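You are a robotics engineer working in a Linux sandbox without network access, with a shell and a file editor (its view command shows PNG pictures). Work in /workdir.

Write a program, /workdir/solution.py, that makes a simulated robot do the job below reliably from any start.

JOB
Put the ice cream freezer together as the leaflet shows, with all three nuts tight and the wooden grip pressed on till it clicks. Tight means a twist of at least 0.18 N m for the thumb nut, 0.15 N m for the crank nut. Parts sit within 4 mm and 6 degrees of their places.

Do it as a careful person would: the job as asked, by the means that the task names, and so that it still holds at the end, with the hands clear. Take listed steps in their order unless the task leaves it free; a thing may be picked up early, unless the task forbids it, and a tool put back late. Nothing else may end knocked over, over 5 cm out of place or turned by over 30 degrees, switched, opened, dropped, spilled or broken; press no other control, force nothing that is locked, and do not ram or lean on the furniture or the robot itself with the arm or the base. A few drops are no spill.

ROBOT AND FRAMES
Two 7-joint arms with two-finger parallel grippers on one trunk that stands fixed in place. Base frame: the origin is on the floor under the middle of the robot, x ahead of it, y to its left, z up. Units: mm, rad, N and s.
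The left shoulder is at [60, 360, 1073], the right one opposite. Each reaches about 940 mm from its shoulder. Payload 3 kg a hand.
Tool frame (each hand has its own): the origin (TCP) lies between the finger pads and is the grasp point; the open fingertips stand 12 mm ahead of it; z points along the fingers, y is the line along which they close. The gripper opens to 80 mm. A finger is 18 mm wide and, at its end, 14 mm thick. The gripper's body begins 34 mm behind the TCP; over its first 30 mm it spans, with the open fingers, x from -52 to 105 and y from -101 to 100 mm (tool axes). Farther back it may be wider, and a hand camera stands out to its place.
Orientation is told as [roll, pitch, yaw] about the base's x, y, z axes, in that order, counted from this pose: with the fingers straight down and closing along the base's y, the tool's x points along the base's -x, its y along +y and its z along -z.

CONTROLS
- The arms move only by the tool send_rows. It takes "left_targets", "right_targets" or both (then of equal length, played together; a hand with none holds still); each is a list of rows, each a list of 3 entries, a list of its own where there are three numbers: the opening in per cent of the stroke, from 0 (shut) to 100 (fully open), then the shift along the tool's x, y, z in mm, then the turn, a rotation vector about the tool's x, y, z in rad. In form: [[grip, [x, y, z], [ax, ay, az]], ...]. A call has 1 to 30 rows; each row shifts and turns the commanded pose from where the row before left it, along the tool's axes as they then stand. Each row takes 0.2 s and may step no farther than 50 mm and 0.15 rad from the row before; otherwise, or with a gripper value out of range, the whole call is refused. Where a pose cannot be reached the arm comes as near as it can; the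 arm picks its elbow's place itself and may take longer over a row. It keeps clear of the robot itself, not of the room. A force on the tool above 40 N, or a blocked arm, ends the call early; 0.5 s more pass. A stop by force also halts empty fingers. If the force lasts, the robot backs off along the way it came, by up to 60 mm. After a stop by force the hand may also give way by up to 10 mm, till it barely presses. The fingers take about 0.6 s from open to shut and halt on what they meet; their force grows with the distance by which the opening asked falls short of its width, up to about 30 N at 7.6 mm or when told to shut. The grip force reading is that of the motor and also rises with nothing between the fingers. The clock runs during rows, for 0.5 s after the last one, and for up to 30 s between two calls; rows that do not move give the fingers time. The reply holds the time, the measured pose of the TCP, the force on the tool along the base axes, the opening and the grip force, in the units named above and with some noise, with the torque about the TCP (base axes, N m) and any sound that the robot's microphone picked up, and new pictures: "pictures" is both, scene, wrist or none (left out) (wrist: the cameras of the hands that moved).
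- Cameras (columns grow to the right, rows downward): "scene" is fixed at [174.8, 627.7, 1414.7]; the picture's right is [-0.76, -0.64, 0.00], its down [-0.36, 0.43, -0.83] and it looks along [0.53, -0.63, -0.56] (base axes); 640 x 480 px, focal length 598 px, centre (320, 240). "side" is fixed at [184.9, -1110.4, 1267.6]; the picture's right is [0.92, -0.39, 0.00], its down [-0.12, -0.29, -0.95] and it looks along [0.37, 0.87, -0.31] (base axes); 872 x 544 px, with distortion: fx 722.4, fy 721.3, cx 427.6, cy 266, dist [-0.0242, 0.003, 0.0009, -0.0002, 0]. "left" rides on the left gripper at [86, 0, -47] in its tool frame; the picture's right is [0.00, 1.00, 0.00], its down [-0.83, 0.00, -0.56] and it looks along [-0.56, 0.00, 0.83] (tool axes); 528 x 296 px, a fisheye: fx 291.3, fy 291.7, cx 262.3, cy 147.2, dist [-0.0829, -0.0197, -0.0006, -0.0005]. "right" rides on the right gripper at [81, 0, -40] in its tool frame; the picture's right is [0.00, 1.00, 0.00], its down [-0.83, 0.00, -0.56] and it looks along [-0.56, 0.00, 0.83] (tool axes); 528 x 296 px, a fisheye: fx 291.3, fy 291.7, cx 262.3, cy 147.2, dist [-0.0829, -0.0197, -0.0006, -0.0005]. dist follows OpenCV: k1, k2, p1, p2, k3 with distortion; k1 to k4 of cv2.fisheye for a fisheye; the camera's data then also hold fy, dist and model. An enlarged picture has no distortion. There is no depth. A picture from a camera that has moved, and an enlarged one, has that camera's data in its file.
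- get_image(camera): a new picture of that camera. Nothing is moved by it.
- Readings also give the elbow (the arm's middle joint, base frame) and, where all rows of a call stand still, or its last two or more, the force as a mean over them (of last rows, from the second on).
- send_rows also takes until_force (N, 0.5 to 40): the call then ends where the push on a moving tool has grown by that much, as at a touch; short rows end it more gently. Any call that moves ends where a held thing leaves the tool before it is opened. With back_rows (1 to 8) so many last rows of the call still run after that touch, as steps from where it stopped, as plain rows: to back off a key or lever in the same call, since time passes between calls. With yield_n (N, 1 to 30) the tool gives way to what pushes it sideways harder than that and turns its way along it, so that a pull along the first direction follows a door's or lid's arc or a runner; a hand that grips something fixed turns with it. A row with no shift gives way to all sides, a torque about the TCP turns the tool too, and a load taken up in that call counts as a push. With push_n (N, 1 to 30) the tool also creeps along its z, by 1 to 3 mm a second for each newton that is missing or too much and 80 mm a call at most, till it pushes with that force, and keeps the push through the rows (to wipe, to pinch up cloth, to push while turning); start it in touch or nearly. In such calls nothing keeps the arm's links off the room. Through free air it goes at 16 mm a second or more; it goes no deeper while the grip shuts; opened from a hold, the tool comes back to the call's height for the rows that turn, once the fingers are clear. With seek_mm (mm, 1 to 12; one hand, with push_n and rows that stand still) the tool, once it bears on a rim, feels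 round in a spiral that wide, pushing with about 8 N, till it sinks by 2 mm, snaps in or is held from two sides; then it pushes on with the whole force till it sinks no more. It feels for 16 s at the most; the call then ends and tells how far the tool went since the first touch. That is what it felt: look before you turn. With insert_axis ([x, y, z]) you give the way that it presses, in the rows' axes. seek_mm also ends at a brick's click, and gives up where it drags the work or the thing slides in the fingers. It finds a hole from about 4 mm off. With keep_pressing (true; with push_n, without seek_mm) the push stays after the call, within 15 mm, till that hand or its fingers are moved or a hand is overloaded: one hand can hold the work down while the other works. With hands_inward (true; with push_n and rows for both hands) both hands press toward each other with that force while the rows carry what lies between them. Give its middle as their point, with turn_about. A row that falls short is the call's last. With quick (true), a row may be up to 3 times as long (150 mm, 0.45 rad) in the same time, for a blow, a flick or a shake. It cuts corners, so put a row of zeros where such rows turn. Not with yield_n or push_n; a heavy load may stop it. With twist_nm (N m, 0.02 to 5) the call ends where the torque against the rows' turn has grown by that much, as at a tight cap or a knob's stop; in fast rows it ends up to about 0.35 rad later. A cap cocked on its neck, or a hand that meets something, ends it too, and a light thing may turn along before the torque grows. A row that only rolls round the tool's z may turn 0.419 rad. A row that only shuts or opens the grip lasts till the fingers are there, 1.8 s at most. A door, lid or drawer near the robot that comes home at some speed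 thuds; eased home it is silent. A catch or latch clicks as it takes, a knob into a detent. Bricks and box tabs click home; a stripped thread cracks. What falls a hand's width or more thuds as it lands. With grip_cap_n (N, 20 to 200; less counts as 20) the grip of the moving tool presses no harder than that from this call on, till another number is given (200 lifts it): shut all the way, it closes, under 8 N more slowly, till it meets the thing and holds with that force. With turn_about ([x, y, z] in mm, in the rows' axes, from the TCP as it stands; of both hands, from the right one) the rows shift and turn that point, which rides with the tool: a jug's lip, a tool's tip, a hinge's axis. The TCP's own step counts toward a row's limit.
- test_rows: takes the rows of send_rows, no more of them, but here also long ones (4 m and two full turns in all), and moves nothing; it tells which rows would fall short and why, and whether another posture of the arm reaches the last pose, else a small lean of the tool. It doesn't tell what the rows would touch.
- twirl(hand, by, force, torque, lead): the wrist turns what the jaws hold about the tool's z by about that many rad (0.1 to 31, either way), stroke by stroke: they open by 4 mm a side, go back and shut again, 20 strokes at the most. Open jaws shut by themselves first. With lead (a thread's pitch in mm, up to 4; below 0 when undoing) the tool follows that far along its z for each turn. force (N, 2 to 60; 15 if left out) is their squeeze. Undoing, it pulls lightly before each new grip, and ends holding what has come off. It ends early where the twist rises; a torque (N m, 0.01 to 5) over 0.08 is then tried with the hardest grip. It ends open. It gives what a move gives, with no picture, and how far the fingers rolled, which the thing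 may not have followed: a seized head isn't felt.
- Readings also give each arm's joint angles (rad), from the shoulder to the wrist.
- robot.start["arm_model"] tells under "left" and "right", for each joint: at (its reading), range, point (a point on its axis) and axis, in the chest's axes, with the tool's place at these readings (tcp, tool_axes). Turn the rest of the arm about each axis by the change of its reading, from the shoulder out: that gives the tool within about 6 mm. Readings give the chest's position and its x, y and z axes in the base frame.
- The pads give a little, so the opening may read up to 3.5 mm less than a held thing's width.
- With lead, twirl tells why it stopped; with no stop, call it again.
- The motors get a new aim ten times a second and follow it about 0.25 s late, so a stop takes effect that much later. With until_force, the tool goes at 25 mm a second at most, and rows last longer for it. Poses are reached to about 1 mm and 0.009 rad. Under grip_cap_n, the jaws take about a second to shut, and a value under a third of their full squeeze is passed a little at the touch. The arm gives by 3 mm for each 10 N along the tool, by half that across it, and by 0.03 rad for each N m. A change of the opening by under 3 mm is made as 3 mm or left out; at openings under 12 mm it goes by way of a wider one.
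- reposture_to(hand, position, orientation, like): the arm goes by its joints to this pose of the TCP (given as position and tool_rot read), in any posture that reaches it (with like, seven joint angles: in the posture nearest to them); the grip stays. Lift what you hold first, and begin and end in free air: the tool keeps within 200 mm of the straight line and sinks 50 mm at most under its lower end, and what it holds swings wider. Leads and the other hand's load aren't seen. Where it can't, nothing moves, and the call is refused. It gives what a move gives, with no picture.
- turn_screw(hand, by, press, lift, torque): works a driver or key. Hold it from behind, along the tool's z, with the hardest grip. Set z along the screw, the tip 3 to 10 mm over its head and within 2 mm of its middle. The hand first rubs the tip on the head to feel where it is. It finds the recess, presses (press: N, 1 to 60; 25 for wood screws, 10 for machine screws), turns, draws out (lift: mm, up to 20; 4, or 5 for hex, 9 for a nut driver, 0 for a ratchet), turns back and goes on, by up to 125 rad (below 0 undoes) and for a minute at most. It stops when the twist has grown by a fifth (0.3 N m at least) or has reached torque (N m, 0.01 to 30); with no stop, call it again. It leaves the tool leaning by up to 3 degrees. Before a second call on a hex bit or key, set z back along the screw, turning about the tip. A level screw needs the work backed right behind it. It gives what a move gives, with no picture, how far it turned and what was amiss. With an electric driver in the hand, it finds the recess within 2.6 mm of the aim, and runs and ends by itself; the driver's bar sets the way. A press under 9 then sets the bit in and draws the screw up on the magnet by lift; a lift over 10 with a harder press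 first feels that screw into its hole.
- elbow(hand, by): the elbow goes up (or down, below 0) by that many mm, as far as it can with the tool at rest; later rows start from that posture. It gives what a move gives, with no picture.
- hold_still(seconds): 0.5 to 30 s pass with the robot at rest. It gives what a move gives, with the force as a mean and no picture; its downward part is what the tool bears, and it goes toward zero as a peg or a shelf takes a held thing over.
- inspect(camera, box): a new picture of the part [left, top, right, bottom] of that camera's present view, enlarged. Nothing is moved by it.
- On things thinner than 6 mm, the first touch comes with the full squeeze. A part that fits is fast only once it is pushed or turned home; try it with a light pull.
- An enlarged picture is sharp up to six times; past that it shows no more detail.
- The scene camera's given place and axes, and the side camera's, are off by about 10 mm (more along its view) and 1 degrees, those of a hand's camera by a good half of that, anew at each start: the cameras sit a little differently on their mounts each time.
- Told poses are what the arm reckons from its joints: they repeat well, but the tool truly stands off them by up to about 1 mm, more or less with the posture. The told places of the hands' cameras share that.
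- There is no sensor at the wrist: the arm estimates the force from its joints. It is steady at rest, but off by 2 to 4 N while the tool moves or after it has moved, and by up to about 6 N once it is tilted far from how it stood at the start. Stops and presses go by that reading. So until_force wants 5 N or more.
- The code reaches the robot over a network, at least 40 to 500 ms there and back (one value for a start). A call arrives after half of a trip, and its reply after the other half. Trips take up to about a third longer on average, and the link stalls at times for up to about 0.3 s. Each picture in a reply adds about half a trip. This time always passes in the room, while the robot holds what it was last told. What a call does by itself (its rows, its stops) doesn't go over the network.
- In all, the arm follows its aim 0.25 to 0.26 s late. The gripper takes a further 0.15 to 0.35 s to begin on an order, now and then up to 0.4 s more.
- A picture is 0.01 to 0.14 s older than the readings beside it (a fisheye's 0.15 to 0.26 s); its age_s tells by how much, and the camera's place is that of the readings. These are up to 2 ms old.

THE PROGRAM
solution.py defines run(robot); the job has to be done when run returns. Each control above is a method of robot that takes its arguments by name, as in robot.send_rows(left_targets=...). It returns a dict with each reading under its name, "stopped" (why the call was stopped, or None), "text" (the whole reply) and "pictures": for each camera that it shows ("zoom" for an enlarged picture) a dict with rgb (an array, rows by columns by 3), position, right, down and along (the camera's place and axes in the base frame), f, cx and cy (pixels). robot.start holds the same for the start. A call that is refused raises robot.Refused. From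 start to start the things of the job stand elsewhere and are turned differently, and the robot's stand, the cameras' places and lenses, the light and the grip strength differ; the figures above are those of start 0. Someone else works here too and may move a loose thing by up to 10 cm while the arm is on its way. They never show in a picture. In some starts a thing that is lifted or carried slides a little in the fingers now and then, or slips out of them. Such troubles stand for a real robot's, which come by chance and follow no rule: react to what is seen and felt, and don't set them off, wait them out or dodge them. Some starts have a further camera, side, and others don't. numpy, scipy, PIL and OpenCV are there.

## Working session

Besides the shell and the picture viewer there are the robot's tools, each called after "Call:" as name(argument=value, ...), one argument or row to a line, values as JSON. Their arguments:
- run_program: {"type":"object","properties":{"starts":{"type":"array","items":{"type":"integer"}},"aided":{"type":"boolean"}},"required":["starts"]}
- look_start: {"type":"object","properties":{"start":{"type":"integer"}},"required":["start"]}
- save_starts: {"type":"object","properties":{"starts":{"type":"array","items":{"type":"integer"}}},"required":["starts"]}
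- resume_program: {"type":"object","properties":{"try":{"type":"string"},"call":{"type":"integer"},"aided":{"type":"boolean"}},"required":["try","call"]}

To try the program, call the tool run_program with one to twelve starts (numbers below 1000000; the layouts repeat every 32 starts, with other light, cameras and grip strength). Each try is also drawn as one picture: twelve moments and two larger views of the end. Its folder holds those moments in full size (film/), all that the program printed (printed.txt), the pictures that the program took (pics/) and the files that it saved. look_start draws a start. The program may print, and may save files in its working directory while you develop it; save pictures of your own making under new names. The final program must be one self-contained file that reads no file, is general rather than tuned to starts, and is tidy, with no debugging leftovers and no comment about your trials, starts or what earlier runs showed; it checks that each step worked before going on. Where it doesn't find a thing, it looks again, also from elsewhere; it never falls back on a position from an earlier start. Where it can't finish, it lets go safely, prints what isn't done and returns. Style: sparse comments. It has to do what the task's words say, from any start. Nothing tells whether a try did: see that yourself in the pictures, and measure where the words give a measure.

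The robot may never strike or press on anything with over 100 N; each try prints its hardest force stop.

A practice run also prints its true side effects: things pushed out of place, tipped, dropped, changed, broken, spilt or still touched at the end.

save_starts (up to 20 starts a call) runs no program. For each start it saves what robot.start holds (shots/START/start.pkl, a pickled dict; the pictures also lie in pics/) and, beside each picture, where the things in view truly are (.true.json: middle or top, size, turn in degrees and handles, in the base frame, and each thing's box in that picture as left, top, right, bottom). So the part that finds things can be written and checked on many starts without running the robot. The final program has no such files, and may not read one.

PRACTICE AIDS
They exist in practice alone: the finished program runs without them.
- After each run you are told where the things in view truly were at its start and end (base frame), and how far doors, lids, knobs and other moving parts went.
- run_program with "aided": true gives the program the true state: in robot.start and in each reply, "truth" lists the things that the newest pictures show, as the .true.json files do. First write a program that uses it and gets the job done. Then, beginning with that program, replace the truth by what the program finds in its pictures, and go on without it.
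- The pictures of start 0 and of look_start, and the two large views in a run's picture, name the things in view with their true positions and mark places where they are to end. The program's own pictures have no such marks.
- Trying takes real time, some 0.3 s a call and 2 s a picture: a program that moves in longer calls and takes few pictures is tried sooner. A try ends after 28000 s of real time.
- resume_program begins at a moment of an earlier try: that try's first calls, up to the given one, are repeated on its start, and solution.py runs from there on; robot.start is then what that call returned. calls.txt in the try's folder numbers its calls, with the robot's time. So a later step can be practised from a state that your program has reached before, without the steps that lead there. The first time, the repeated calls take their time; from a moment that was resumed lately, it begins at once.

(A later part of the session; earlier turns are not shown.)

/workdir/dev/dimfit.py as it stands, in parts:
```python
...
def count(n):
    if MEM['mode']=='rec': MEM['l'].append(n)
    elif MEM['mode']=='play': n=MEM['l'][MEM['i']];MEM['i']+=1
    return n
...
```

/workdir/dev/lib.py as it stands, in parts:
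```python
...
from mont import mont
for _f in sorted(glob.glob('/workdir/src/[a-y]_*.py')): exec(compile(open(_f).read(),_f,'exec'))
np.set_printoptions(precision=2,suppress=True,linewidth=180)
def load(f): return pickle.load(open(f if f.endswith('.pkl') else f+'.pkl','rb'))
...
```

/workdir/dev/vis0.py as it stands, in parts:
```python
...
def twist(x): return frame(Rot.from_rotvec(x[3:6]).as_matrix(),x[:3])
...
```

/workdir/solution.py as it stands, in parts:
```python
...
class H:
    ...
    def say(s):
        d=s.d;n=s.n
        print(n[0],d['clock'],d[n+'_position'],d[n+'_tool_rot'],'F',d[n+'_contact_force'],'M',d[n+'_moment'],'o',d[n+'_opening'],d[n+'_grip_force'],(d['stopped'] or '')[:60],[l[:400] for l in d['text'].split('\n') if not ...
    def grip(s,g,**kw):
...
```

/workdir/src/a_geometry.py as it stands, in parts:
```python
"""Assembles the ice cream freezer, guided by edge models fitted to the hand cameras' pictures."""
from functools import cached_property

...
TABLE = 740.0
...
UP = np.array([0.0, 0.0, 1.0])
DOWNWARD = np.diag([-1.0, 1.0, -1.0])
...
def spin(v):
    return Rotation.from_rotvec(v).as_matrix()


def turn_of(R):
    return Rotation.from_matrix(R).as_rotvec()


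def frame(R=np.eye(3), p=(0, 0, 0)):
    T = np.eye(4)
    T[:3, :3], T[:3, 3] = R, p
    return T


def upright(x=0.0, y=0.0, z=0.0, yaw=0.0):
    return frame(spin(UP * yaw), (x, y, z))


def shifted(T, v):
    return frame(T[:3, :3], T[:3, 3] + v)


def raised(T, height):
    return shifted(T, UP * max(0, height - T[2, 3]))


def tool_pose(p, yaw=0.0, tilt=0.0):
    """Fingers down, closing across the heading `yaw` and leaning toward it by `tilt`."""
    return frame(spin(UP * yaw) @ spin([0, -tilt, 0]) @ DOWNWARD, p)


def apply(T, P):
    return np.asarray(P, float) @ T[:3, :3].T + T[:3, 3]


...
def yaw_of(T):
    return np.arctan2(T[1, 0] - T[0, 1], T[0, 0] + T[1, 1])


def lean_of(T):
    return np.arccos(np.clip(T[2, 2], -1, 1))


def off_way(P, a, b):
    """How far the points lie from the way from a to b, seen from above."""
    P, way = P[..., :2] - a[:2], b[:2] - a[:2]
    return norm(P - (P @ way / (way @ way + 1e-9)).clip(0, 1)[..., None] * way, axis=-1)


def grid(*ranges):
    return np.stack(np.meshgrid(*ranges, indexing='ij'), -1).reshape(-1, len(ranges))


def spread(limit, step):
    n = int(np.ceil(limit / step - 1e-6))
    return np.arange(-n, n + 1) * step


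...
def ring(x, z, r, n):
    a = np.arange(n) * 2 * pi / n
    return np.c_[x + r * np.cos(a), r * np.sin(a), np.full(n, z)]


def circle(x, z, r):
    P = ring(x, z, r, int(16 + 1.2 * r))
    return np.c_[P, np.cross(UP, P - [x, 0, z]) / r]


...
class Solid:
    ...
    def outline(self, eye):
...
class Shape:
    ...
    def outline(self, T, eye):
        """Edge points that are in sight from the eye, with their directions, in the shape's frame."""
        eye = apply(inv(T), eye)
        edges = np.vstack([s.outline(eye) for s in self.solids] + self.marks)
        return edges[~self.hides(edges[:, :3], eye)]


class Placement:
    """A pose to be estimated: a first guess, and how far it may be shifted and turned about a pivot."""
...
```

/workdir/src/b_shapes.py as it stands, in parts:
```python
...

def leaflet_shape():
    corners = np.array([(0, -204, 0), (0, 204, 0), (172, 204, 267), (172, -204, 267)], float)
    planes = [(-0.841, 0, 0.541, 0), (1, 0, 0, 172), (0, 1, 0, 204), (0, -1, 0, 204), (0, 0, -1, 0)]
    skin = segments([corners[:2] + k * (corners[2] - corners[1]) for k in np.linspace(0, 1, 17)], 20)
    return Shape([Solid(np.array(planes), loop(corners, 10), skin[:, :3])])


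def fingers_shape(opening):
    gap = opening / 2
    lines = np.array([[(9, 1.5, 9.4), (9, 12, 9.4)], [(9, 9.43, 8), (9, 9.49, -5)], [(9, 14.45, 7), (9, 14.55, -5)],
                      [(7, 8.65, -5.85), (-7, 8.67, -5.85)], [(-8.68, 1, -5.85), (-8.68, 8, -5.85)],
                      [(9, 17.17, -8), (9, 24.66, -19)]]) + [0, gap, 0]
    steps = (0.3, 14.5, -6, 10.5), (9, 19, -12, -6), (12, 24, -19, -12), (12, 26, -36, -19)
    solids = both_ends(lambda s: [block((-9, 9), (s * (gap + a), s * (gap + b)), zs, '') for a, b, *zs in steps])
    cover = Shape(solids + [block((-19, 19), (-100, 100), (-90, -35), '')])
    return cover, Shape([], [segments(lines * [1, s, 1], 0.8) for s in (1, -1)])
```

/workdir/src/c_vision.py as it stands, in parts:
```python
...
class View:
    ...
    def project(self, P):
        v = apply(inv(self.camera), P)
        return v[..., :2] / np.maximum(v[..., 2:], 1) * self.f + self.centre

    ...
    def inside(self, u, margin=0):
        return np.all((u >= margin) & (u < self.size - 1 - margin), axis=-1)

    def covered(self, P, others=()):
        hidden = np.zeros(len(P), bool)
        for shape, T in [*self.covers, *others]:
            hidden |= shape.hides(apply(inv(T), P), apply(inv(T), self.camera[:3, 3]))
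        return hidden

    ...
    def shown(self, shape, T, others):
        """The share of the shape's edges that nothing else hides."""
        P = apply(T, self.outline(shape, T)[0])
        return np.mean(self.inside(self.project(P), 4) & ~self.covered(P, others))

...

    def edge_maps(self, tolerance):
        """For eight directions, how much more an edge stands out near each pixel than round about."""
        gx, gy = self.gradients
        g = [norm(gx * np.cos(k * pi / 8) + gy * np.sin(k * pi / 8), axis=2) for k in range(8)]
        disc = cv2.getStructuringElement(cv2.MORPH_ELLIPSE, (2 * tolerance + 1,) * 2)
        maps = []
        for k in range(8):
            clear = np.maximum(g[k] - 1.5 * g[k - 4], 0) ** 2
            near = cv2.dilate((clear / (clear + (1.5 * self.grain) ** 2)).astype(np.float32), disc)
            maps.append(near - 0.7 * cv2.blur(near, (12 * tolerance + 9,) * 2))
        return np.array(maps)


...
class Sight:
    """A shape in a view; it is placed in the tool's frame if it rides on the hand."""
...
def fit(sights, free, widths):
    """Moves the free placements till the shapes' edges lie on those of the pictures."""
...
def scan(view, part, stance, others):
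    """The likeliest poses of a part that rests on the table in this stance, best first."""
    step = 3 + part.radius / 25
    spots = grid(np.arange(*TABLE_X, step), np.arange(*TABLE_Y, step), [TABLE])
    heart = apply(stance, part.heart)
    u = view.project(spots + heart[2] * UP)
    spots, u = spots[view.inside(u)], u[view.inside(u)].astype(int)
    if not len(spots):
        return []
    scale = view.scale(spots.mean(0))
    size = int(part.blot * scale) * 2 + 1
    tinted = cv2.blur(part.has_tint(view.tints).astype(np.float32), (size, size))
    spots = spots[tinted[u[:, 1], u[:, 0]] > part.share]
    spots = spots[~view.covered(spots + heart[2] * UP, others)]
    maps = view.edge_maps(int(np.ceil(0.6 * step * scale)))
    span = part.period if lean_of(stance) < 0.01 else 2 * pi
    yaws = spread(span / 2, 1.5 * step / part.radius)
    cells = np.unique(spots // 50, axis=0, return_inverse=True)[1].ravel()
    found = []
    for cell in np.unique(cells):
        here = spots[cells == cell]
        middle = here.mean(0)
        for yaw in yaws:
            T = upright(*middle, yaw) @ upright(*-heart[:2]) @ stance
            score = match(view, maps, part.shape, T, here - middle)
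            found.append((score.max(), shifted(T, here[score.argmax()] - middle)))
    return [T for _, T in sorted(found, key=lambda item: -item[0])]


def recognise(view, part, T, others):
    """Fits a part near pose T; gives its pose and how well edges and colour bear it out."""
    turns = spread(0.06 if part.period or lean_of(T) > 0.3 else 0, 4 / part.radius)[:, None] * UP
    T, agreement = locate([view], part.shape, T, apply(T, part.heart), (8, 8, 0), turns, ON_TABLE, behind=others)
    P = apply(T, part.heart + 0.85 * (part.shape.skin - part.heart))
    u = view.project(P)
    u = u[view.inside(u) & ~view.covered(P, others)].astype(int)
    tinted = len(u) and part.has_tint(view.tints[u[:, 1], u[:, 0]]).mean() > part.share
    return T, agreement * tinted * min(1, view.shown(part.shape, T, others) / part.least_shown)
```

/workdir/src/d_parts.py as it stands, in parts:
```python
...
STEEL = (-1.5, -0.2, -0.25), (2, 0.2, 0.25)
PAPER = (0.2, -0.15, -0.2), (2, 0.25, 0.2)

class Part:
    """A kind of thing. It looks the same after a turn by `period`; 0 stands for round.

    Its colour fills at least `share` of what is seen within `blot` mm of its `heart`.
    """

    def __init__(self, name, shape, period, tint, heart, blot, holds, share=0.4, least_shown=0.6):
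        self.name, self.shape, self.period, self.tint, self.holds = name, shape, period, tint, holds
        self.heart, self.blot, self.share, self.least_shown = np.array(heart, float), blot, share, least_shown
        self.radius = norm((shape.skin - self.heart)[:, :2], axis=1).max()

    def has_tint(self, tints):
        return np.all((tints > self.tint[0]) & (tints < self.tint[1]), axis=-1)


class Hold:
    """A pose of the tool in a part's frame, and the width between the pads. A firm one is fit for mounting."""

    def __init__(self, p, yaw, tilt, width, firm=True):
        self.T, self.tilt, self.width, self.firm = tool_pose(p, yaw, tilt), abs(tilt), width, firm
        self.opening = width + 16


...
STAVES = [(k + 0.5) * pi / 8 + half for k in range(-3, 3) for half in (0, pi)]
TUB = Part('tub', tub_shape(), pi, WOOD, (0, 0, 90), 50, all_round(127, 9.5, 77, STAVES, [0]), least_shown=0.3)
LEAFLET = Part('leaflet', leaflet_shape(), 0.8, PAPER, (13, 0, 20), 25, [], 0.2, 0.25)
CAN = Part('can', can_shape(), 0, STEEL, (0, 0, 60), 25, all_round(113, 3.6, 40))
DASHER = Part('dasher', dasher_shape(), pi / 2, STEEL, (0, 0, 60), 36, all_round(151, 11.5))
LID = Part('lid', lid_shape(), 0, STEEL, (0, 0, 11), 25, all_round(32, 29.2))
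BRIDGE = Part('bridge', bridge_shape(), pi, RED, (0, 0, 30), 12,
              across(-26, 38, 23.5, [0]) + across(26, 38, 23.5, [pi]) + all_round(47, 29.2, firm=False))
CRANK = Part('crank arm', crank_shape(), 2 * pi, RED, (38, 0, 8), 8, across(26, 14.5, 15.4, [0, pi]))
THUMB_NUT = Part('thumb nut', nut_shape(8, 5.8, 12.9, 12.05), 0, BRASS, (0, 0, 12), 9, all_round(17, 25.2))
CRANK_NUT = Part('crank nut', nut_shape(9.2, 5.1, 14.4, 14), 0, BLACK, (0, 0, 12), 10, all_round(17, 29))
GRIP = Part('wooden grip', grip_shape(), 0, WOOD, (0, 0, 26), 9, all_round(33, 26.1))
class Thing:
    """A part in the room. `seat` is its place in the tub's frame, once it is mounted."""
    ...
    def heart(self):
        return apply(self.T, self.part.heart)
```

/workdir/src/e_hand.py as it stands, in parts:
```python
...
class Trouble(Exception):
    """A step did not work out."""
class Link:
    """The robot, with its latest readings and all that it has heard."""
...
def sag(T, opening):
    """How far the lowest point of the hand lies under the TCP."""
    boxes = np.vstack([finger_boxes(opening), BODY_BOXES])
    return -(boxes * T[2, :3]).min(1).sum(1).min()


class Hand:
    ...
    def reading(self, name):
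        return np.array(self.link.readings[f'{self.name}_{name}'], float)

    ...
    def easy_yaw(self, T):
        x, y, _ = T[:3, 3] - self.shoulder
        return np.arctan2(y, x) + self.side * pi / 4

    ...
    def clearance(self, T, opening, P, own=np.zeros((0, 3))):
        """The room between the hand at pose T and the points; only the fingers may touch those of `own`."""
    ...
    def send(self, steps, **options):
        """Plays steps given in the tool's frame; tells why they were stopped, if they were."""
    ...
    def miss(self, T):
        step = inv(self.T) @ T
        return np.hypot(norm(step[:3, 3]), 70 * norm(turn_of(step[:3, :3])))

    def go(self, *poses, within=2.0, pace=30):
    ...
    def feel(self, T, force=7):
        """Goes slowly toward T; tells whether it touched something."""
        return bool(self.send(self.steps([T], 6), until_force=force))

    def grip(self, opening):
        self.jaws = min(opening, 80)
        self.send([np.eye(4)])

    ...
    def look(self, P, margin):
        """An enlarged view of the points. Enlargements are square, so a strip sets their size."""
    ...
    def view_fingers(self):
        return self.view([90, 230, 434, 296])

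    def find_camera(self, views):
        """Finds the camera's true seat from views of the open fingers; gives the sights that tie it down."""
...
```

View /tmp/a.png

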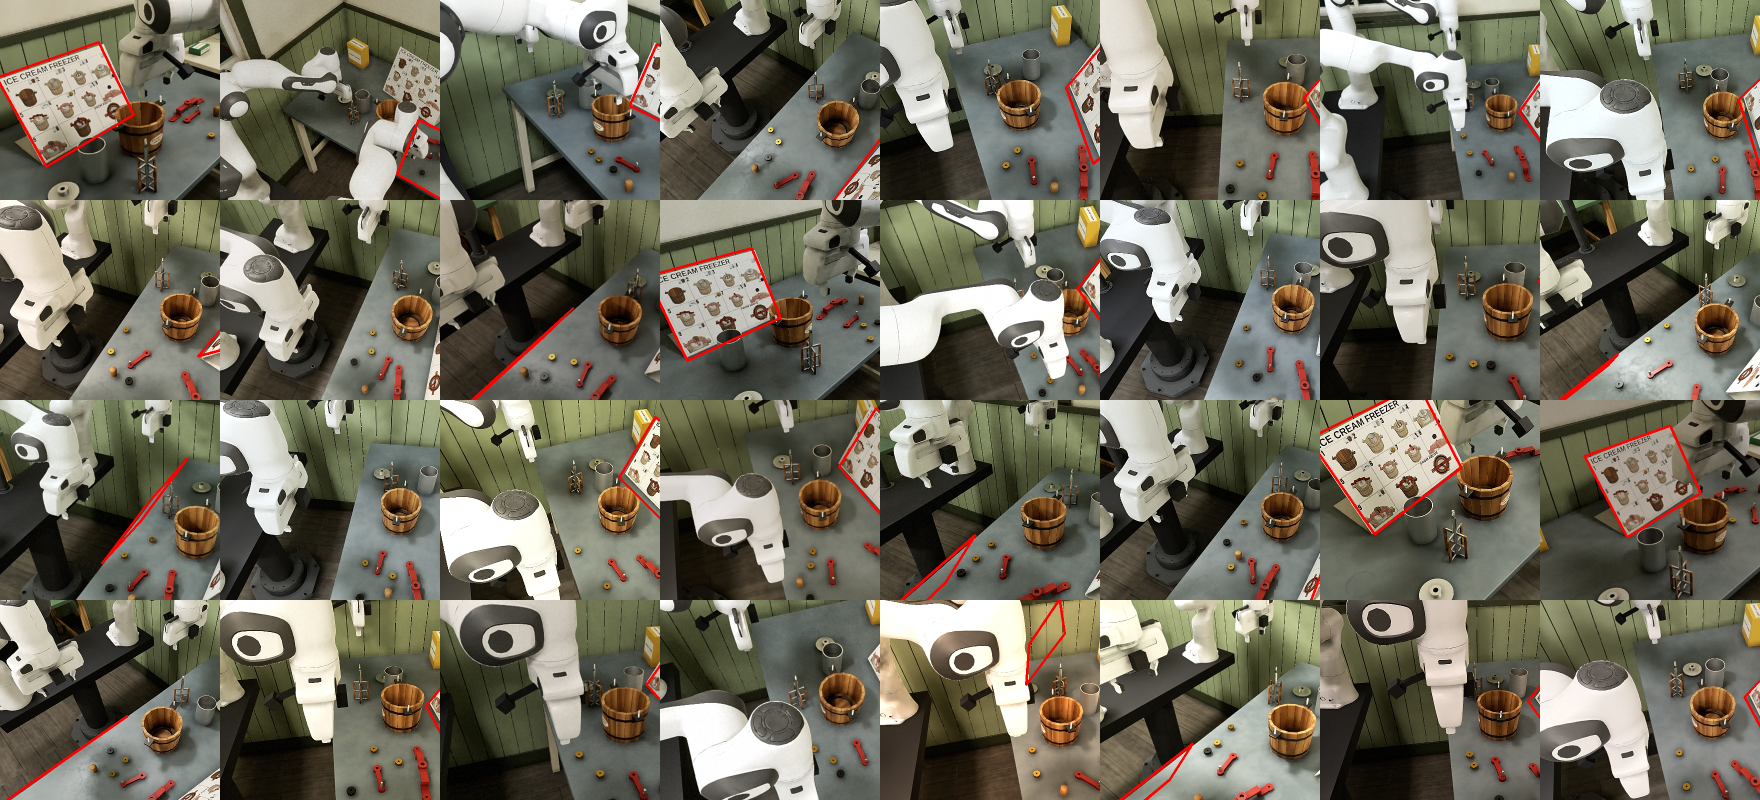

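```bash
cd /workdir; cat > dev/ed.py <<'EOF'
def sub(f,a,b):
    f='/workdir/src/'+f if '/' not in f else f
    s=open(f).read();assert s.count(a)==1,(f,a,s.count(a));open(f,'w').write(s.replace(a,b))
def cut(f,a,b,new=''):
    f='/workdir/src/'+f if '/' not in f else f
    s=open(f).read();assert s.count(a)==1,(f,a,s.count(a));i=s.index(a);j=s.index(b,i+1) if b else len(s);open(f,'w').write(s[:i]+new+s[j:])
EOF
cd dev; python3 - <<'EOF'
from ed import *
cut('b_shapes.py','def leaflet_shape','def fingers_shape')
cut('d_parts.py','LEAFLET =','CAN =')
sub('d_parts.py','PAPER = (0.2, -0.15, -0.2), (2, 0.25, 0.2)','BARE = (-1.2, -0.16, -0.16), (0.42, 0.16, 0.16)')
cut('d_parts.py','\n    def has_tint','\n\nclass Hold')
sub('d_parts.py',', share=0.4, least_shown=0.6','')
sub('d_parts.py','self.heart, self.blot, self.share, self.least_shown = np.array(heart, float), blot, share, least_shown','self.heart, self.blot = np.array(heart, float), blot')
sub('d_parts.py',', least_shown=0.3','')
sub('d_parts.py','Its colour fills at least `share` of what is seen','Its tint fills much of what is seen')
sub('c_vision.py','part.has_tint(view.tints).astype','view.tinted(part.tint).astype')
sub('c_vision.py','> part.share]','> 0.4]')
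sub('c_vision.py','''    def edge_maps(self''','''    def tinted(self, tint):
        return np.all((self.tints > tint[0]) & (self.tints < tint[1]), axis=-1)

    def share(self, tint, P, others):
        """How many of the points in sight have the tint."""
        u = self.project(P)
        u = u[self.inside(u) & ~self.covered(P, others)].astype(int)
        return self.tinted(tint)[u[:, 1], u[:, 0]].sum() / max(len(u), 1)

    def edge_maps(self''')
cut('c_vision.py','    P = apply(T, part.heart + 0.85',None,'''    body = apply(T, part.heart + 0.85 * (part.shape.skin - part.heart))
    around = ring(0, 0, part.radius + 9, 40) + [*apply(T, part.heart)[:2], TABLE]
    plausible = (view.share(part.tint, body, others) > 0.4
                 and view.share(BARE, around, [*others, (part.shape, T)]) > 0.4)
    return T, agreement * plausible * min(1, 2 * view.shown(part.shape, T, others))


''')
EOF
cat > ../src/f_bench.py <<'EOF'
# ---------------------------------------------------------------- finding, taking and moving things

SURE = 0.62
LOOKOUTS = (680, 230), (610, 390), (740, 100)
NO_TURN = np.zeros((1, 3))


class Bench:
    """What is known of the things on the table, and the ways to handle them."""

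    def __init__(self, robot):
        self.link = Link(robot)
        self.left, self.right = self.hands = [Hand(self.link, name) for name in ('left', 'right')]
        self.things = [Thing(part) for part in
                       (TUB, BRIDGE, LID, CAN, CRANK, THUMB_NUT, THUMB_NUT, DASHER, GRIP, CRANK_NUT)]
        self.tub, self.bridge, self.lid, self.can, self.crank, *self.thumb_nuts = self.things[:7]
        self.dasher, self.grip, self.crank_nut = self.things[7:]
        self.tub.seat = np.eye(4)
        self.site = None

    def others(self, thing=None):
        held = [hand.load for hand in self.hands]
        return [t for t in self.things if t is not thing and t.T is not None and t not in held]

    def scene(self, thing=None):
        return [(t.part.shape, t.T) for t in self.others(thing) if not t.lost]

    def obstacles(self, thing=None):
        return np.vstack([np.zeros((0, 3))] + [t.skin for t in self.others(thing)])

    def place(self, thing, T):
        """Notes a thing's pose; what is mounted goes with the tub."""
        if thing is self.tub and thing.T is not None:
            for rider in self.others(thing):
                if rider.seat is not None:
                    rider.T = T @ inv(thing.T) @ rider.T
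        thing.T, thing.lost = T, False

    def travel(self, hand, T, within=2.0):
        """Goes up, across above all that stands near the way, and down to T."""
        start, P = hand.T, self.obstacles()
        radius, depth = 110, max(sag(G, hand.jaws) for G in (start, T))
        if hand.load:
            skin = apply(hand.carried, hand.load.part.shape.skin)
            radius = max(radius, norm(skin[:, :2], axis=1).max())
            depth = max(depth, *[-(skin @ G[2, :3]).min() for G in (start, T)])
        off = off_way(P, start[:3, 3], T[:3, 3])
        height = 18 + max(P[off < radius + 25, 2].max(initial=TABLE + 20) + depth,
                          P[off < 240, 2].max(initial=TABLE) - 120)
        hand.go(raised(start, height), raised(T, height), T, within=within)

    def park(self, hand):
        T = tool_pose((540, -460 * hand.side, 1080))
        if hand.miss(T) > 10:
            self.travel(hand, T, within=8)

    def call_up(self, hand):
        self.park(self.left if hand is self.right else self.right)

    def overview(self, hand, lookout=LOOKOUTS[0]):
        hand.jaws = 80
        self.travel(hand, tool_pose((lookout[0], -lookout[1] * hand.side, 1080), tilt=-0.35), within=8)
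        return hand.view([72, 0, 452, 296])

    def search(self, thing, views):
        others = self.scene(thing)
        found = [recognise(view, thing.part, T, others) for view in views
                 for T in scan(view, thing.part, np.eye(4), others)[:6]]
        T, score = max(found, key=lambda item: item[1], default=(None, 0))
        if score > SURE:
            self.place(thing, T)

    def review(self, view):
        """Checks the loose things and the tub that should be in the view, and looks for those that are not."""
        for thing in self.others():
            if thing.lost or (thing.seat is not None and thing is not self.tub):
                continue
            others = self.scene(thing)
            if view.shown(thing.part.shape, thing.T, others) > (0.3 if thing is self.tub else 0.8):
                T, score = recognise(view, thing.part, thing.T, others)
                if score > 0.5:
                    self.place(thing, T)
                thing.lost = score <= 0.5
        for thing in self.things:
            if thing.lost:
                self.search(thing, [view])

    def find(self, thing):
        """Has a fresh look at the thing's side of the table, and goes on looking till it is found."""
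        hands = self.hands if thing.T is None or thing.T[1, 3] > 0 else self.hands[::-1]
        for lookout in LOOKOUTS:
            for hand in hands:
                self.call_up(hand)
                self.review(self.overview(hand, lookout))
                if not thing.lost:
                    return
        raise Trouble(f'the {thing.part.name} is nowhere to be seen')

    def get_bearings(self):
        """Finds where the cameras truly sit, from the fingers and the tub, and then all things."""
        fingers = [[hand.view_fingers()] for hand in self.hands]
        views = []
        for hand, seen in zip(self.hands, fingers):
            hand.go(tool_pose((hand.T[0, 3], -hand.side * LOOKOUTS[0][1], 1080)), within=8)
        for hand, seen in zip(self.hands, fingers):
            views.append(self.overview(hand))
            seen[:] = hand.find_camera(seen + [hand.view_fingers()])
        for thing in self.things:
            self.search(thing, views)
        if self.tub.lost:
            self.find(self.tub)
        for hand, seen in zip(self.hands, fingers):
            self.call_up(hand)
            x, y = np.clip(self.tub.T[:2, 3], (680, -60), (810, 60))
            tub, sights = Placement(self.tub.T, (9, 9, 0.5, 0.001, 0.001, 0.05)), []
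            for T in (tool_pose((x - 70, y - 30 * hand.side, 1030)),
                      frame(spin([0, -0.4, 0]), (x - 110, y - 10 * hand.side, 1030)) @ tool_pose(0, 2.6 * hand.side)):
                hand.go(T)
                sights.append(Sight(hand.look(self.tub.skin, 10), TUB.shape, tub, trust=0.05))
            fit(seen + sights, [hand.mount, tub], (8, 6, 4, 3, 2.5))

    def measure(self, hand, thing, views, pivot, reach=6, lean=0.002):
        """Fits a thing in close views; the arm's own errors go into its pose."""
        turns = spread(0.07 if thing.part.period else 0, 0.035)[:, None] * UP
        others = self.scene(thing) + ([(hand.load.part.shape, v.tool @ hand.carried) for v in views[:0]])
        T, agreement = locate(views, thing.part.shape, thing.T, pivot, (reach, reach, 2), turns,
                              (6, 6, 2, lean, lean, 0.06), behind=others)
        if agreement < 0.5:
            raise Trouble(f'the {thing.part.name} is not where it was expected')
        self.place(thing, T)

    def effort(self, hand, hold, T, P, own, least, rises=(0, 30, 70, 120)):
        """How awkward it is to come down to tool pose T; infinite where it can't be done."""
        strain = max(hand.strain(T), hand.strain(shifted(T, UP * rises[-1])))
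        if strain == np.inf:
            return strain
        room = min(hand.clearance(shifted(T, UP * rise), hold.opening, P, own if rise == 0 else own[:0])
                   for rise in rises)
        return strain + 2 * max(0, 22 - room) if room >= least else np.inf

    def grasps(self, thing, P, hands=None):
        """The ways to take the thing as (effort, hand, hold), the easiest first."""
        options = [(self.effort(hand, hold, thing.T @ hold.T, P, thing.skin, 5) + 50 * hold.tilt, hand, hold)
                   for hand in hands or self.hands for hold in thing.part.holds]
        return sorted((option for option in options if option[0] < np.inf), key=lambda option: option[0])

    def take(self, hand, thing, hold):
        self.call_up(hand)
        hand.jaws = hold.opening
        hover = thing.skin[:, 2].max() + 24 - (thing.T @ hold.T)[2, 3]
        views = []
        try:
            for rise in (hover + 60, hover):
                T = shifted(thing.T @ hold.T, UP * rise)
                hand.go(T) if views else self.travel(hand, T)
                views.append(hand.look(thing.skin, 12))
                self.measure(hand, thing, views, thing.heart, reach=10 if len(views) == 1 else 4)
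        except Trouble:
            thing.lost = True
            raise
        hand.go(shifted(thing.T @ hold.T, UP * (hover - 8)), within=0.6)
        if hand.feel(thing.T @ hold.T):
            raise Trouble(f'something is in the way of the fingers at the {thing.part.name}')
        hand.go(thing.T @ hold.T, within=0.7)
        hand.grip(0)
        hand.hold, hand.carried = hold, inv(hand.T) @ thing.T
        if not hand.holding:
            raise Trouble(f'the fingers missed the {thing.part.name}')
        hand.carried[1, 3] = inv(hold.T)[1, 3]
        hand.load = thing

    def let_go(self, hand):
        """Opens the fingers and draws them clear of the thing."""
        thing, hand.load = hand.load, None
        self.place(thing, hand.T @ hand.carried)
        hand.grip(hand.hold.opening)
        hand.go(raised(hand.T, thing.skin[:, 2].max() + 30), pace=15)

    def free_spot(self, thing, hand):
        """The nearest spot with room round it, away from the freezer and in easy reach."""
        spots = grid(np.arange(590, 861, 15), np.arange(-480, 481, 15), [TABLE])
        radius = thing.part.radius
        room = np.full(len(spots), 200.0)
        for other in self.others(thing):
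            tall = max(t.skin[:, 2].max() for t in (thing, other)) > TABLE + 50
            distance = norm(spots[:, None, :2] - other.skin[:, :2], axis=2).min(1)
            room = np.minimum(room, distance - radius - (55 if tall else 25))
        site = self.tub.T if self.site is None else self.site
        room = np.minimum(room, off_way(spots, self.tub.T[:3, 3], site[:3, 3]) - radius - 200)
        cost = norm(spots - thing.heart, axis=1) - 3 * room.clip(0, 40)
        usable = (room > 0) & (norm((spots - hand.shoulder)[:, :2], axis=1) < 740) & (spots[:, 0] > 560 + radius)
        return spots[usable][np.argsort(cost[usable])]

    def set_down(self, hand):
        thing, hold, P = hand.load, hand.hold, self.obstacles()
        for spot in self.free_spot(thing, hand)[:40]:
            for turn in (0, 0.5, -0.5, 1, -1, 2, -2):
                goal = upright(*spot, yaw_of(thing.T) + turn) @ upright(*-thing.part.heart[:2])
                T = goal @ inv(hand.carried)
                if self.effort(hand, hold, T, P, P[:0], 10) < np.inf:
                    self.travel(hand, shifted(T, UP * 12))
                    hand.feel(shifted(T, UP * -8), 6)
                    self.let_go(hand)
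                    thing.T = upright(*thing.T[:2, 3], TABLE, yaw_of(thing.T))
                    return
        raise Trouble(f'there is no room for the {thing.part.name}')

    def move_aside(self, thing):
        """Carries the thing to a free spot, or else the neighbour that is in the way."""
        self.find(thing)
        loose = [t for t in self.others() if t.seat is None and not t.lost]
        for candidate in sorted(loose, key=lambda t: norm((t.heart - thing.heart)[:2]))[:3]:
            options = self.grasps(candidate, self.obstacles(candidate))
            if options:
                _, hand, hold = options[0]
                self.take(hand, candidate, hold)
                self.set_down(hand)
                return
        raise Trouble(f'the {thing.part.name} cannot be reached')

    def recover(self):
        """Leaves both hands empty and clear of the things."""
        for hand in self.hands:
            if hand.load and hand.holding:
                self.set_down(hand)
                continue
            if hand.load:
                hand.load.lost, hand.load = True, None
            hand.grip(max(hand.jaws, hand.reading('opening') + 12))
            hand.go(raised(hand.T, 1020), within=8)


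EOF
cat > ../src/g_job.py <<'EOF'
# ---------------------------------------------------------------- the leaflet's steps

CRANK_YAW = -pi / 3


class Joint:
    """How a thing goes to its seat in the tub's frame.

    At `clear` above the seat it moves freely, and `aside` it shows the camera what lies below.
    Each stage is a guide whose axis it follows and the height above the seat that it goes down to.
    """

    def __init__(self, thing, seat, clear, aside, stages):
        self.thing, self.seat, self.clear, self.aside, self.stages = thing, seat, clear, aside, stages
        self.guides = list(dict.fromkeys(guide for guide, _ in stages))

    def goal(self, turn, guide=None, rise=0.0):
        seats = [g.T @ inv(g.seat) @ self.seat for g in (guide or self.guides[-1], self.guides[-1])]
        return upright(*seats[0][:3, 3] + UP * rise, yaw_of(seats[1]) + turn)

    def peeks(self, T):
        return [shifted(T, UP * self.clear + side * self.aside * T[:3, 1]) for side in (1, -1)]

    def focus(self, guide):
        """The points of the guide that matter most for this joint."""
        seat = self.goal(0, guide)[:3, 3]
        P = guide.skin
        P = P[norm((P - seat)[:, :2], axis=1) < self.thing.part.radius + 45 * (guide.part is TUB) + 1]
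        return P[P[:, 2] > P[:, 2].max() - 45]


class Job(Bench):
    def steps(self):
        tub, can, dasher, crank = self.tub, self.can, self.dasher, self.crank
        arm = upright(z=178, yaw=CRANK_YAW)
        yield 'finding the parts', self.get_bearings
        yield 'drawing the tub within reach', self.draw_tub
        for joint in (
                Joint(can, upright(z=20), 155, 30, [(tub, 17), (tub, 0)]),
                Joint(dasher, upright(z=23, yaw=CRANK_YAW), 152, 45, [(can, 121), (can, 60), (can, 0)]),
                Joint(self.lid, upright(z=130), 90, 62, [(dasher, 80), (dasher, 40), (can, 20), (can, 10)]),
                Joint(self.bridge, upright(z=135), 82, 40, [(dasher, 50), (dasher, 31), (tub, 28), (tub, 0)])):
            yield f'mounting the {joint.thing.part.name}', partial(self.mount, joint)
        for nut, x in zip(self.thumb_nuts, (102, -102)):
            yield 'mounting a thumb nut', partial(self.mount, Joint(nut, upright(x, z=148), 28, 30, [(tub, 16), (tub, 0)]))
            yield 'tightening a thumb nut', partial(self.tighten_thumb_nut, nut)
        yield 'mounting the crank arm', partial(self.mount, Joint(crank, arm, 42, 35, [(dasher, 31), (dasher, 14), (dasher, 0)]))
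        yield 'mounting the crank nut', partial(self.mount, Joint(self.crank_nut, upright(z=196), 28, 35, [(dasher, 13), (dasher, 0)]))
        yield 'tightening the crank nut', self.tighten_crank_nut
        yield 'mounting the wooden grip', partial(self.mount, Joint(self.grip, arm @ upright(80, z=13), 40, 32, [(crank, 29), (crank, 0)]))
        yield 'pressing the wooden grip on', self.press_grip
        yield 'setting the crank as shown', self.set_crank

    def site_strain(self, site):
        """Both hands work over the tub's middle, and the right one brings a nut to either stud."""
        jobs = [(self.left, 0, 330), (self.right, 0, 300), (self.right, 102, 200), (self.right, -102, 200)]
        return sum(hand.strain(tool_pose(apply(site, (x, 0, z)), hand.easy_yaw(site))) for hand, x, z in jobs)

    def draw_tub(self):
        tub = self.tub
        self.find(tub)
        if self.site is None:
            hearts = np.array([t.heart for t in self.others(tub) if t.seat is None])
            sites = [upright(x, y, TABLE, yaw_of(tub.T) + turn)
                     for x, y, turn in grid(np.arange(660, 761, 10), spread(50, 10), spread(0.3, 0.15))]
            self.site = min(sites, key=lambda S: self.site_strain(S) + 0.1 * norm((S - tub.T)[:3, 3])
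                            + 20 * abs(yaw_of(inv(S) @ tub.T))
                            + 0.3 * (190 - off_way(hearts, tub.T[:3, 3], S[:3, 3])).clip(0).sum())
        for _ in range(8):
            blocking = [t for t in self.others(tub) if t.seat is None and self.blocks_site(t)]
            if not blocking:
                break
            self.move_aside(max(blocking, key=lambda t: t.skin[:, 2].max()))
        P, shift = self.obstacles(tub), self.site @ inv(tub.T)
        options = [(effort + max(self.effort(hand, hold, shift @ tub.T @ hold.T, P, P[:0], 5), 0), hand, hold)
                   for effort, hand, hold in self.grasps(tub, P)]
        effort, hand, hold = min(options, key=lambda option: option[0], default=(np.inf, None, None))
        if effort == np.inf:
            raise Trouble('there is no way to take hold of the tub')
        self.take(hand, tub, hold)
        hand.go(upright(*self.site[:2, 3], tub.T[2, 3], yaw_of(self.site)) @ inv(hand.carried), pace=8, within=3)
        self.let_go(hand)
        tub.T = upright(*tub.T[:2, 3], TABLE, yaw_of(tub.T))

    def blocks_site(self, thing):
        """Whether the thing is in the tub's way, or could not be taken from beside the freezer."""
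        tall = thing.skin[:, 2].max() > TABLE + 120
        if off_way(thing.skin, self.tub.T[:3, 3], self.site[:3, 3]).min() < (128 if tall else 98):
            return True
        if norm((thing.heart - self.site[:3, 3])[:2]) > 260 or thing in (self.can, self.bridge):
            return False
        freezer = [TUB.shape.skin] + ([] if tall else [BRIDGE.shape.skin + 135 * UP, DASHER.shape.skin + 23 * UP])
        return not any(hold.tilt == 0 and effort < 35 for effort, _, hold in self.grasps(thing, apply(self.site, np.vstack(freezer))))

    def plan(self, joint):
        """The easiest way to take the thing and mount it: hand, hold and the turn about its seat."""
        thing, P = joint.thing, self.obstacles(joint.thing)
        turns = np.arange(0, 2 * pi - 0.01, thing.part.period or pi / 12)
        last = joint.stages[-1][1]
        best, choice = np.inf, None
        for effort, hand, hold in self.grasps(thing, P):
            if effort >= best:
                break
            for turn in turns if hold.firm else ():
                T = joint.goal(turn) @ hold.T
                total = effort + max(hand.strain(peek) for peek in joint.peeks(T))
                if total < best:
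                    total += self.effort(hand, hold, shifted(T, UP * last), P, P[:0], 0.5, (0, 25, joint.clear))
                if total < best:
                    best, choice = total, (hand, hold, turn)
        return choice

    def mount(self, joint):
        thing = joint.thing
        for _ in range(4):
            self.find(thing)
            choice = self.plan(joint)
            if choice:
                break
            self.move_aside(thing)
        else:
            raise Trouble(f'there is no way to mount the {thing.part.name}')
        hand, hold, turn = choice
        self.take(hand, thing, hold)
        for _ in range(3):
            self.take_aim(hand, joint, turn)
            if self.insert(hand, joint, turn):
                break
        else:
            raise Trouble(f'the {thing.part.name} does not go on')
        self.let_go(hand)
        thing.T, thing.seat = joint.goal(0), joint.seat

    def take_aim(self, hand, joint, turn):
        """Measures the guides and the thing in the hand, from either side of the seat."""
        thing, views = joint.thing, {t: [] for t in (joint.thing, *joint.guides)}
        for k, T in enumerate(joint.peeks(joint.goal(turn) @ inv(hand.carried))):
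            hand.go(T) if k else self.travel(hand, T)
            views[thing].append(hand.look(apply(hand.T @ hand.carried, thing.part.shape.skin), 6))
            for guide in joint.guides:
                views[guide].append(hand.look(joint.focus(guide), 10))
        turns = spread(0.12, 0.04)[:, None] * [0, 1, 0]
        hand.carried, agreement = locate(views.pop(thing), thing.part.shape, hand.carried, np.zeros(3), (4, 0, 6), turns,
                                         (1, 0.3, 1, 0.01, 0.03, 0.01), riding=True)
        if agreement < 0.5:
            raise Trouble(f'the {thing.part.name} has shifted in the fingers')
        for guide in joint.guides[::-1]:
            for view in views[guide]:
                view.covers.append((thing.part.shape, view.tool @ hand.carried))
            self.measure(hand, guide, views[guide], joint.focus(guide).mean(0))

    def insert(self, hand, joint, turn):
        """Lowers the thing stage by stage; tells whether it came down to its seat."""
        def pose(guide, rise):
            return joint.goal(turn, guide, rise) @ inv(hand.carried)

        hand.go(pose(joint.guides[0], joint.clear))
        hand.go(pose(*joint.stages[0]), within=0.35, pace=15)
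        for guide, rise in joint.stages[1:]:
            goal = pose(guide, rise)
            if hand.feel(shifted(goal, UP * (-4 if rise == 0 else 0))) and hand.T[2, 3] > goal[2, 3] + 2.5:
                hand.go(raised(hand.T, pose(guide, joint.clear)[2, 3]), pace=10)
                return False
        return True

    def regard(self, hand, thing, T):
        """Measures a mounted thing on the way down to tool pose T above it."""
        views = []
        for rise in (90, 35):
            hand.go(shifted(T, UP * rise)) if views else self.travel(hand, shifted(T, UP * rise))
            views.append(hand.look(thing.skin, 10))
        self.measure(hand, thing, views, thing.heart, lean=0.1 if thing is self.crank else 0.002)

    def screw(self, hand, nut, yaw, sweep, twist):
        """Turns the nut down stroke by stroke, round the tool's yaw, till it takes the twist."""
        hold = nut.part.holds[0]
        hand.jaws = hold.width + 9
        self.regard(hand, nut, tool_pose(nut.T[:3, 3] + 17 * UP, yaw))
        p = np.r_[nut.T[:2, 3], nut.T[2, 3] + 14]
        start = tool_pose(p, yaw + sweep / 2)
        hand.go(shifted(start, UP * 28), within=0.5)
        if hand.feel(start):
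            raise Trouble(f'something is in the way of the fingers at the {nut.part.name}')
        turned, proofs, felt = 0, 0, 0
        while proofs < 2:
            if turned > 20 * pi:
                raise Trouble(f'the {nut.part.name} does not get tight')
            stroke = sweep if felt < 0.08 else min(sweep, 0.8)
            hand.go(tool_pose(p, yaw + stroke / 2), within=0.8)
            hand.grip(0)
            hand.hold = hold
            if not hand.holding:
                raise Trouble(f'the fingers missed the {nut.part.name}')
            hand.roll(stroke, stroke / (2 * pi))
            loaded = hand.reading('moment')[2]
            hand.grip(hold.width + 9)
            felt = loaded - hand.reading('moment')[2]
            proofs = proofs + 1 if felt > twist else 0
            turned += stroke
            hand.roll(-stroke, -stroke / (2 * pi))
        hand.go(shifted(hand.T, UP * 50), pace=15)
        nut.T = shifted(nut.T, UP * -6)

    def tighten_thumb_nut(self, nut):
        hand = self.left if nut.T[1, 3] > self.tub.T[1, 3] else self.right
        self.call_up(hand)
        x, y, _ = (self.tub.T - nut.T)[:3, 3]
        self.screw(hand, nut, np.arctan2(y, x), 2.2, 0.27)

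    def tighten_crank_nut(self):
        """The right hand stands round the crank's end like a fork, so that the dasher can't turn along."""
        fork, crank = self.right, self.crank
        self.call_up(fork)
        fork.jaws = 44
        self.regard(fork, crank, tool_pose(apply(crank.T, (60, 0, 50)), yaw_of(crank.T) + pi))
        heading = yaw_of(crank.T) + pi
        T = tool_pose(apply(crank.T, (80, 0, 9)), heading, 0.85)
        back = shifted(T, -45 * T[:3, 2])
        self.travel(fork, back, within=0.8)
        if fork.feel(T):
            raise Trouble('something is in the way of the fingers at the crank arm')
        fork.grip(30)
        try:
            self.screw(self.left, self.crank_nut, heading + pi, 1.6, 0.24)
            self.park(self.left)
        finally:
            fork.grip(44)
            fork.go(back, pace=10)
        crank.T = upright(*self.crank_nut.T[:2, 3], self.tub.T[2, 3] + 178, yaw_of(crank.T))

    def press_grip(self):
        hand, grip = self.right, self.grip
        self.call_up(hand)
        hand.jaws, yaw = 40, yaw_of(self.crank.T) + pi
        self.regard(hand, grip, tool_pose(grip.T[:3, 3] + 35 * UP, yaw))
        hand.grip(0)
        T = tool_pose(apply(grip.T, (0, 0, 54)), yaw)
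        hand.go(shifted(T, UP * 8), within=0.5)
        free = hand.reading('contact_force')[2]
        hand.feel(shifted(T, UP * -10), 6)
        self.link.heard = ''
        for _ in range(25):
            hand.send([upright(z=1)] * 2 + [np.eye(4)] * 2)
            push = hand.reading('contact_force')[2] - free
            if push > (26 if self.link.heard else 33):
                break
        else:
            raise Trouble('the wooden grip does not bear a press')
        hand.go(shifted(T, UP * 40), pace=10)

    def set_crank(self):
        pass

    def work(self):
        steps = list(self.steps())
        for k, (name, step) in enumerate(steps):
            if not self.attempt(name, step):
                print('Not done:', ', '.join(name for name, _ in steps[k:]))
                break
        for hand in self.hands:
            self.park(hand)

    def attempt(self, name, step):
        for _ in range(4):
            try:
                step()
                return True
            except Trouble as trouble:
                print(f'While {name}: {trouble}.')
                self.recover()
        return False


def run(robot):
    Job(robot).work()
EOF
python3 - <<'EOF'
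from ed import *
sub('a_geometry.py','import cached_property','import cached_property, partial')
sub('e_hand.py','''    def grip(self, opening):''','''    def roll(self, angle, advance):
        n = int(np.ceil(abs(angle) / 0.4))
        stop = self.send([upright(z=advance / n, yaw=angle / n)] * n)
        if stop:
            raise Trouble(f'the {self.name} hand was {stop}')

    def grip(self, opening):''')
EOF
cat > z_debug.py <<'EOF'


# ================================================================ debug hooks
import pickle, time, traceback
np.set_printoptions(precision=2, suppress=True, linewidth=200)
_J = {}
def _p(T): return f'[{T[0,3]:.1f} {T[1,3]:.1f} {T[2,3]:.1f} y{np.degrees(yaw_of(T)):.1f} l{np.degrees(lean_of(T)):.1f}]'
def _t(T): return _p(T @ frame(DOWNWARD))
def _say(*a):
    j = _J.get('j'); print(f"{j.link.readings['clock']:.0f} c{_J.get('n',0)}" if j else '', *a)
def _wrap(cls, name, before=None, after=None):
    f = getattr(cls, name)
    def g(self, *a, **k):
        if before: before(self, *a, **k)
        r = f(self, *a, **k)
        if after: after(self, r, *a, **k)
        return r
    setattr(cls, name, g)
def _call(self, r, control, **k):
    _J['n'] = _J.get('n', 0) + 1
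    if r.get('heard'): _say('   HEARD', r['heard'])
    if r.get('stopped') and 'until_force' not in k: _say('   STOP', r['stopped'][:150])
    if control != 'inspect':
        x = [l[:300] for l in r['text'].split('\n') if not l.startswith(('left_','right_','chest','clock','stopped in row','heard')) and l.strip() and 'joints allow' not in l]
        if x: _say('   TEXT', x)
_wrap(Link, 'call', after=_call)
_wrap(Job, 'attempt', lambda s, name, step: (_J.update(j=s), _say('=====', name), _snap(s)))
def _snap(s):
    st = dict(things=[(t.T, t.seat, t.lost) for t in s.things], site=s.site, mounts=[(h.mount.guess, h.mount.offset) for h in s.hands], jaws=[h.jaws for h in s.hands], lens=[{k: v for k, v in h.lens.items() if k != 'rgb'} for h in s.hands])
    pickle.dump(st, open(f"state{_J.get('n',0)}.pkl", 'wb'))
_wrap(Bench, 'get_bearings', after=lambda s, r: [_say(h.name, h.mount.offset * [1,1,1,100,100,100]) for h in s.hands])
_wrap(Bench, 'search', after=lambda s, r, t, v: _say('search', t.part.name, 'LOST' if t.lost else _p(t.T), round(_J.pop('best', 0), 2)))
_wrap(Bench, 'take', lambda s, h, t, o: _say('take', h.name, t.part.name, _p(t.T), 'tool', _t(t.T @ o.T)), lambda s, r, h, t, o: _say('  held', h.reading('opening'), h.reading('contact_force'), _p(o.T @ h.carried)))
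_wrap(Bench, 'set_down', after=lambda s, r, h: _say('set down', _t(h.T)))
_wrap(Job, 'draw_tub', after=lambda s, r: _say('site', _p(s.site), 'tub', _p(s.tub.T)))
_wrap(Job, 'take_aim', after=lambda s, r, h, j, turn: _say('  in hand', _p(h.hold.T @ h.carried), 'goals', *[_p(j.goal(turn, g)) for g in j.guides]))
_wrap(Hand, 'feel', lambda s, T, *a: _J.update(f0=s.reading('contact_force')), lambda s, r, T, *a: _say('  feel', 'TOUCH' if r else 'free', _t(s.T), 'off', s.T[:3, 3] - T[:3, 3], 'F', s.reading('contact_force') - _J['f0'], 'o', s.reading('opening')))
_wrap(Hand, 'roll', after=lambda s, r, a, d: _J.update(m=s.reading('moment')[2], o=s.reading('opening'), f=s.reading('contact_force')) if a > 0 else None, before=lambda s, a, d: _say(f"  stroke {-a:.1f} twist {_J['m'] - s.reading('moment')[2]:.2f} o {_J['o']}", _J['f'] - s.reading('contact_force')) if a < 0 else None)
_locate, _recognise = locate, recognise
def recognise(view, part, T, others):
    _J['quiet'] = True; r = _recognise(view, part, T, others); _J['quiet'] = False
    _J['best'] = max(_J.get('best', 0), r[1]); return r
def locate(views, shape, T, pivot, reach, turns, slack, riding=False, behind=()):
    r = _locate(views, shape, T, pivot, reach, turns, slack, riding, behind)
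    if not _J.get('quiet'):
        name = [t.part.name for t in _J['j'].things if t.part.shape is shape][0]; k = _J['k'] = _J.get('k', 0) + 1
        d = apply(r[0] @ inv(T), pivot) - pivot
        _say(f"  fit{k} {name}{' (held)' if riding else ''} agree {r[1]:.2f} shift", d, 'turn', np.degrees(turn_of((r[0] @ inv(T))[:3, :3])))
        ims = []
        for v in views:
            W = (v.tool if riding else np.eye(4)) @ r[0]; im = v.rgb[..., ::-1].copy()
            P = apply(W, v.outline(shape, W)[0]); P = P[~v.covered(P, behind)]
            for q in v.project(P):
                if abs(q).max() < 3000: cv2.circle(im, tuple(np.round(q * 16).astype(int)), 14, (0, 255, 0), -1, cv2.LINE_AA, 4)
            ims.append(im)
        cv2.imwrite(f'fit{k:03d}.jpg', np.hstack(ims))
        if SAVE: pickle.dump(dict(name=name, T=T, pivot=pivot, reach=reach, turns=turns, slack=slack, riding=riding, result=r, behind=[([t.part.name for t in _J['j'].things if t.part.shape is s][0], G) for s, G in behind],
            views=[dict(png=cv2.imencode('.jpg', v.rgb, [1, 97])[1], f=v.f, centre=v.centre, tool=v.tool, mount=v.mount.T, opening=v.opening, load=v.covers[1][1] if len(v.covers) > 1 else None) for v in views], held=[h.load.part.name for h in _J['j'].hands if h.load]), open(f'fit{k:03d}.pkl', 'wb'))
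    return r
_wrap(Hand, 'view', after=lambda s, r, box: setattr(r, 'opening', s.reading('opening')))
SAVE = True
def run(robot):
    try:
        if RESUME:
            st = pickle.loads(RESUME[0]); robot.start['pictures'] = {n: dict(l, rgb=np.zeros((296, 528, 3))) for n, l in zip(('left', 'right'), st['lens'])}
            for k, v in robot.hold_still(seconds=0.5).items():
                if k != 'pictures': robot.start[k] = v
        j = Job(robot)
        if RESUME:
            for t, (T, seat, lost) in zip(j.things, st['things']): t.T, t.seat, t.lost = T, seat, lost
            for h, (g, o), jaws in zip(j.hands, st['mounts'], st['jaws']): h.mount = Placement(g, h.mount.slack); h.mount.offset = o; h.jaws = jaws
            j.site = st['site']; steps = list(j.steps())[RESUME[1]:RESUME[2]]; j.steps = lambda: steps
        j.work(); _say('END')
    except Exception:
        print(traceback.format_exc())
EOF
cat > build.py <<'EOF'
"""build.py [final] | [resume RUN CALL FIRST LAST] ; extra patch in dev/patch.py if 'patch' given"""
import glob,sys
a=sys.argv[1:];s=''.join(open(f).read() for f in sorted(glob.glob('/workdir/src/[a-y]_*.py')))
if 'final' not in a:
    s+=open('/workdir/dev/z_debug.py').read()
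    s+='RESUME = '+(repr((open(f'/workdir/runs/{a[1]}/state{a[2]}.pkl','rb').read(),int(a[3]),int(a[4]))) if a and a[0]=='resume' else 'None')+'\n'
    if 'patch' in a: s+=open('/workdir/dev/patch.py').read()
compile(s,'solution.py','exec');open('/workdir/solution.py','w').write(s);print(len(s.split('\n')),'lines')
EOF
python3 build.py; python3 -m pyflakes ../solution.py 2>&1 | head; python3 -c "import sys;sys.path.insert(0,'..');import solution"
```

```text
1368 lines
python3.13: No module named pyflakes
```

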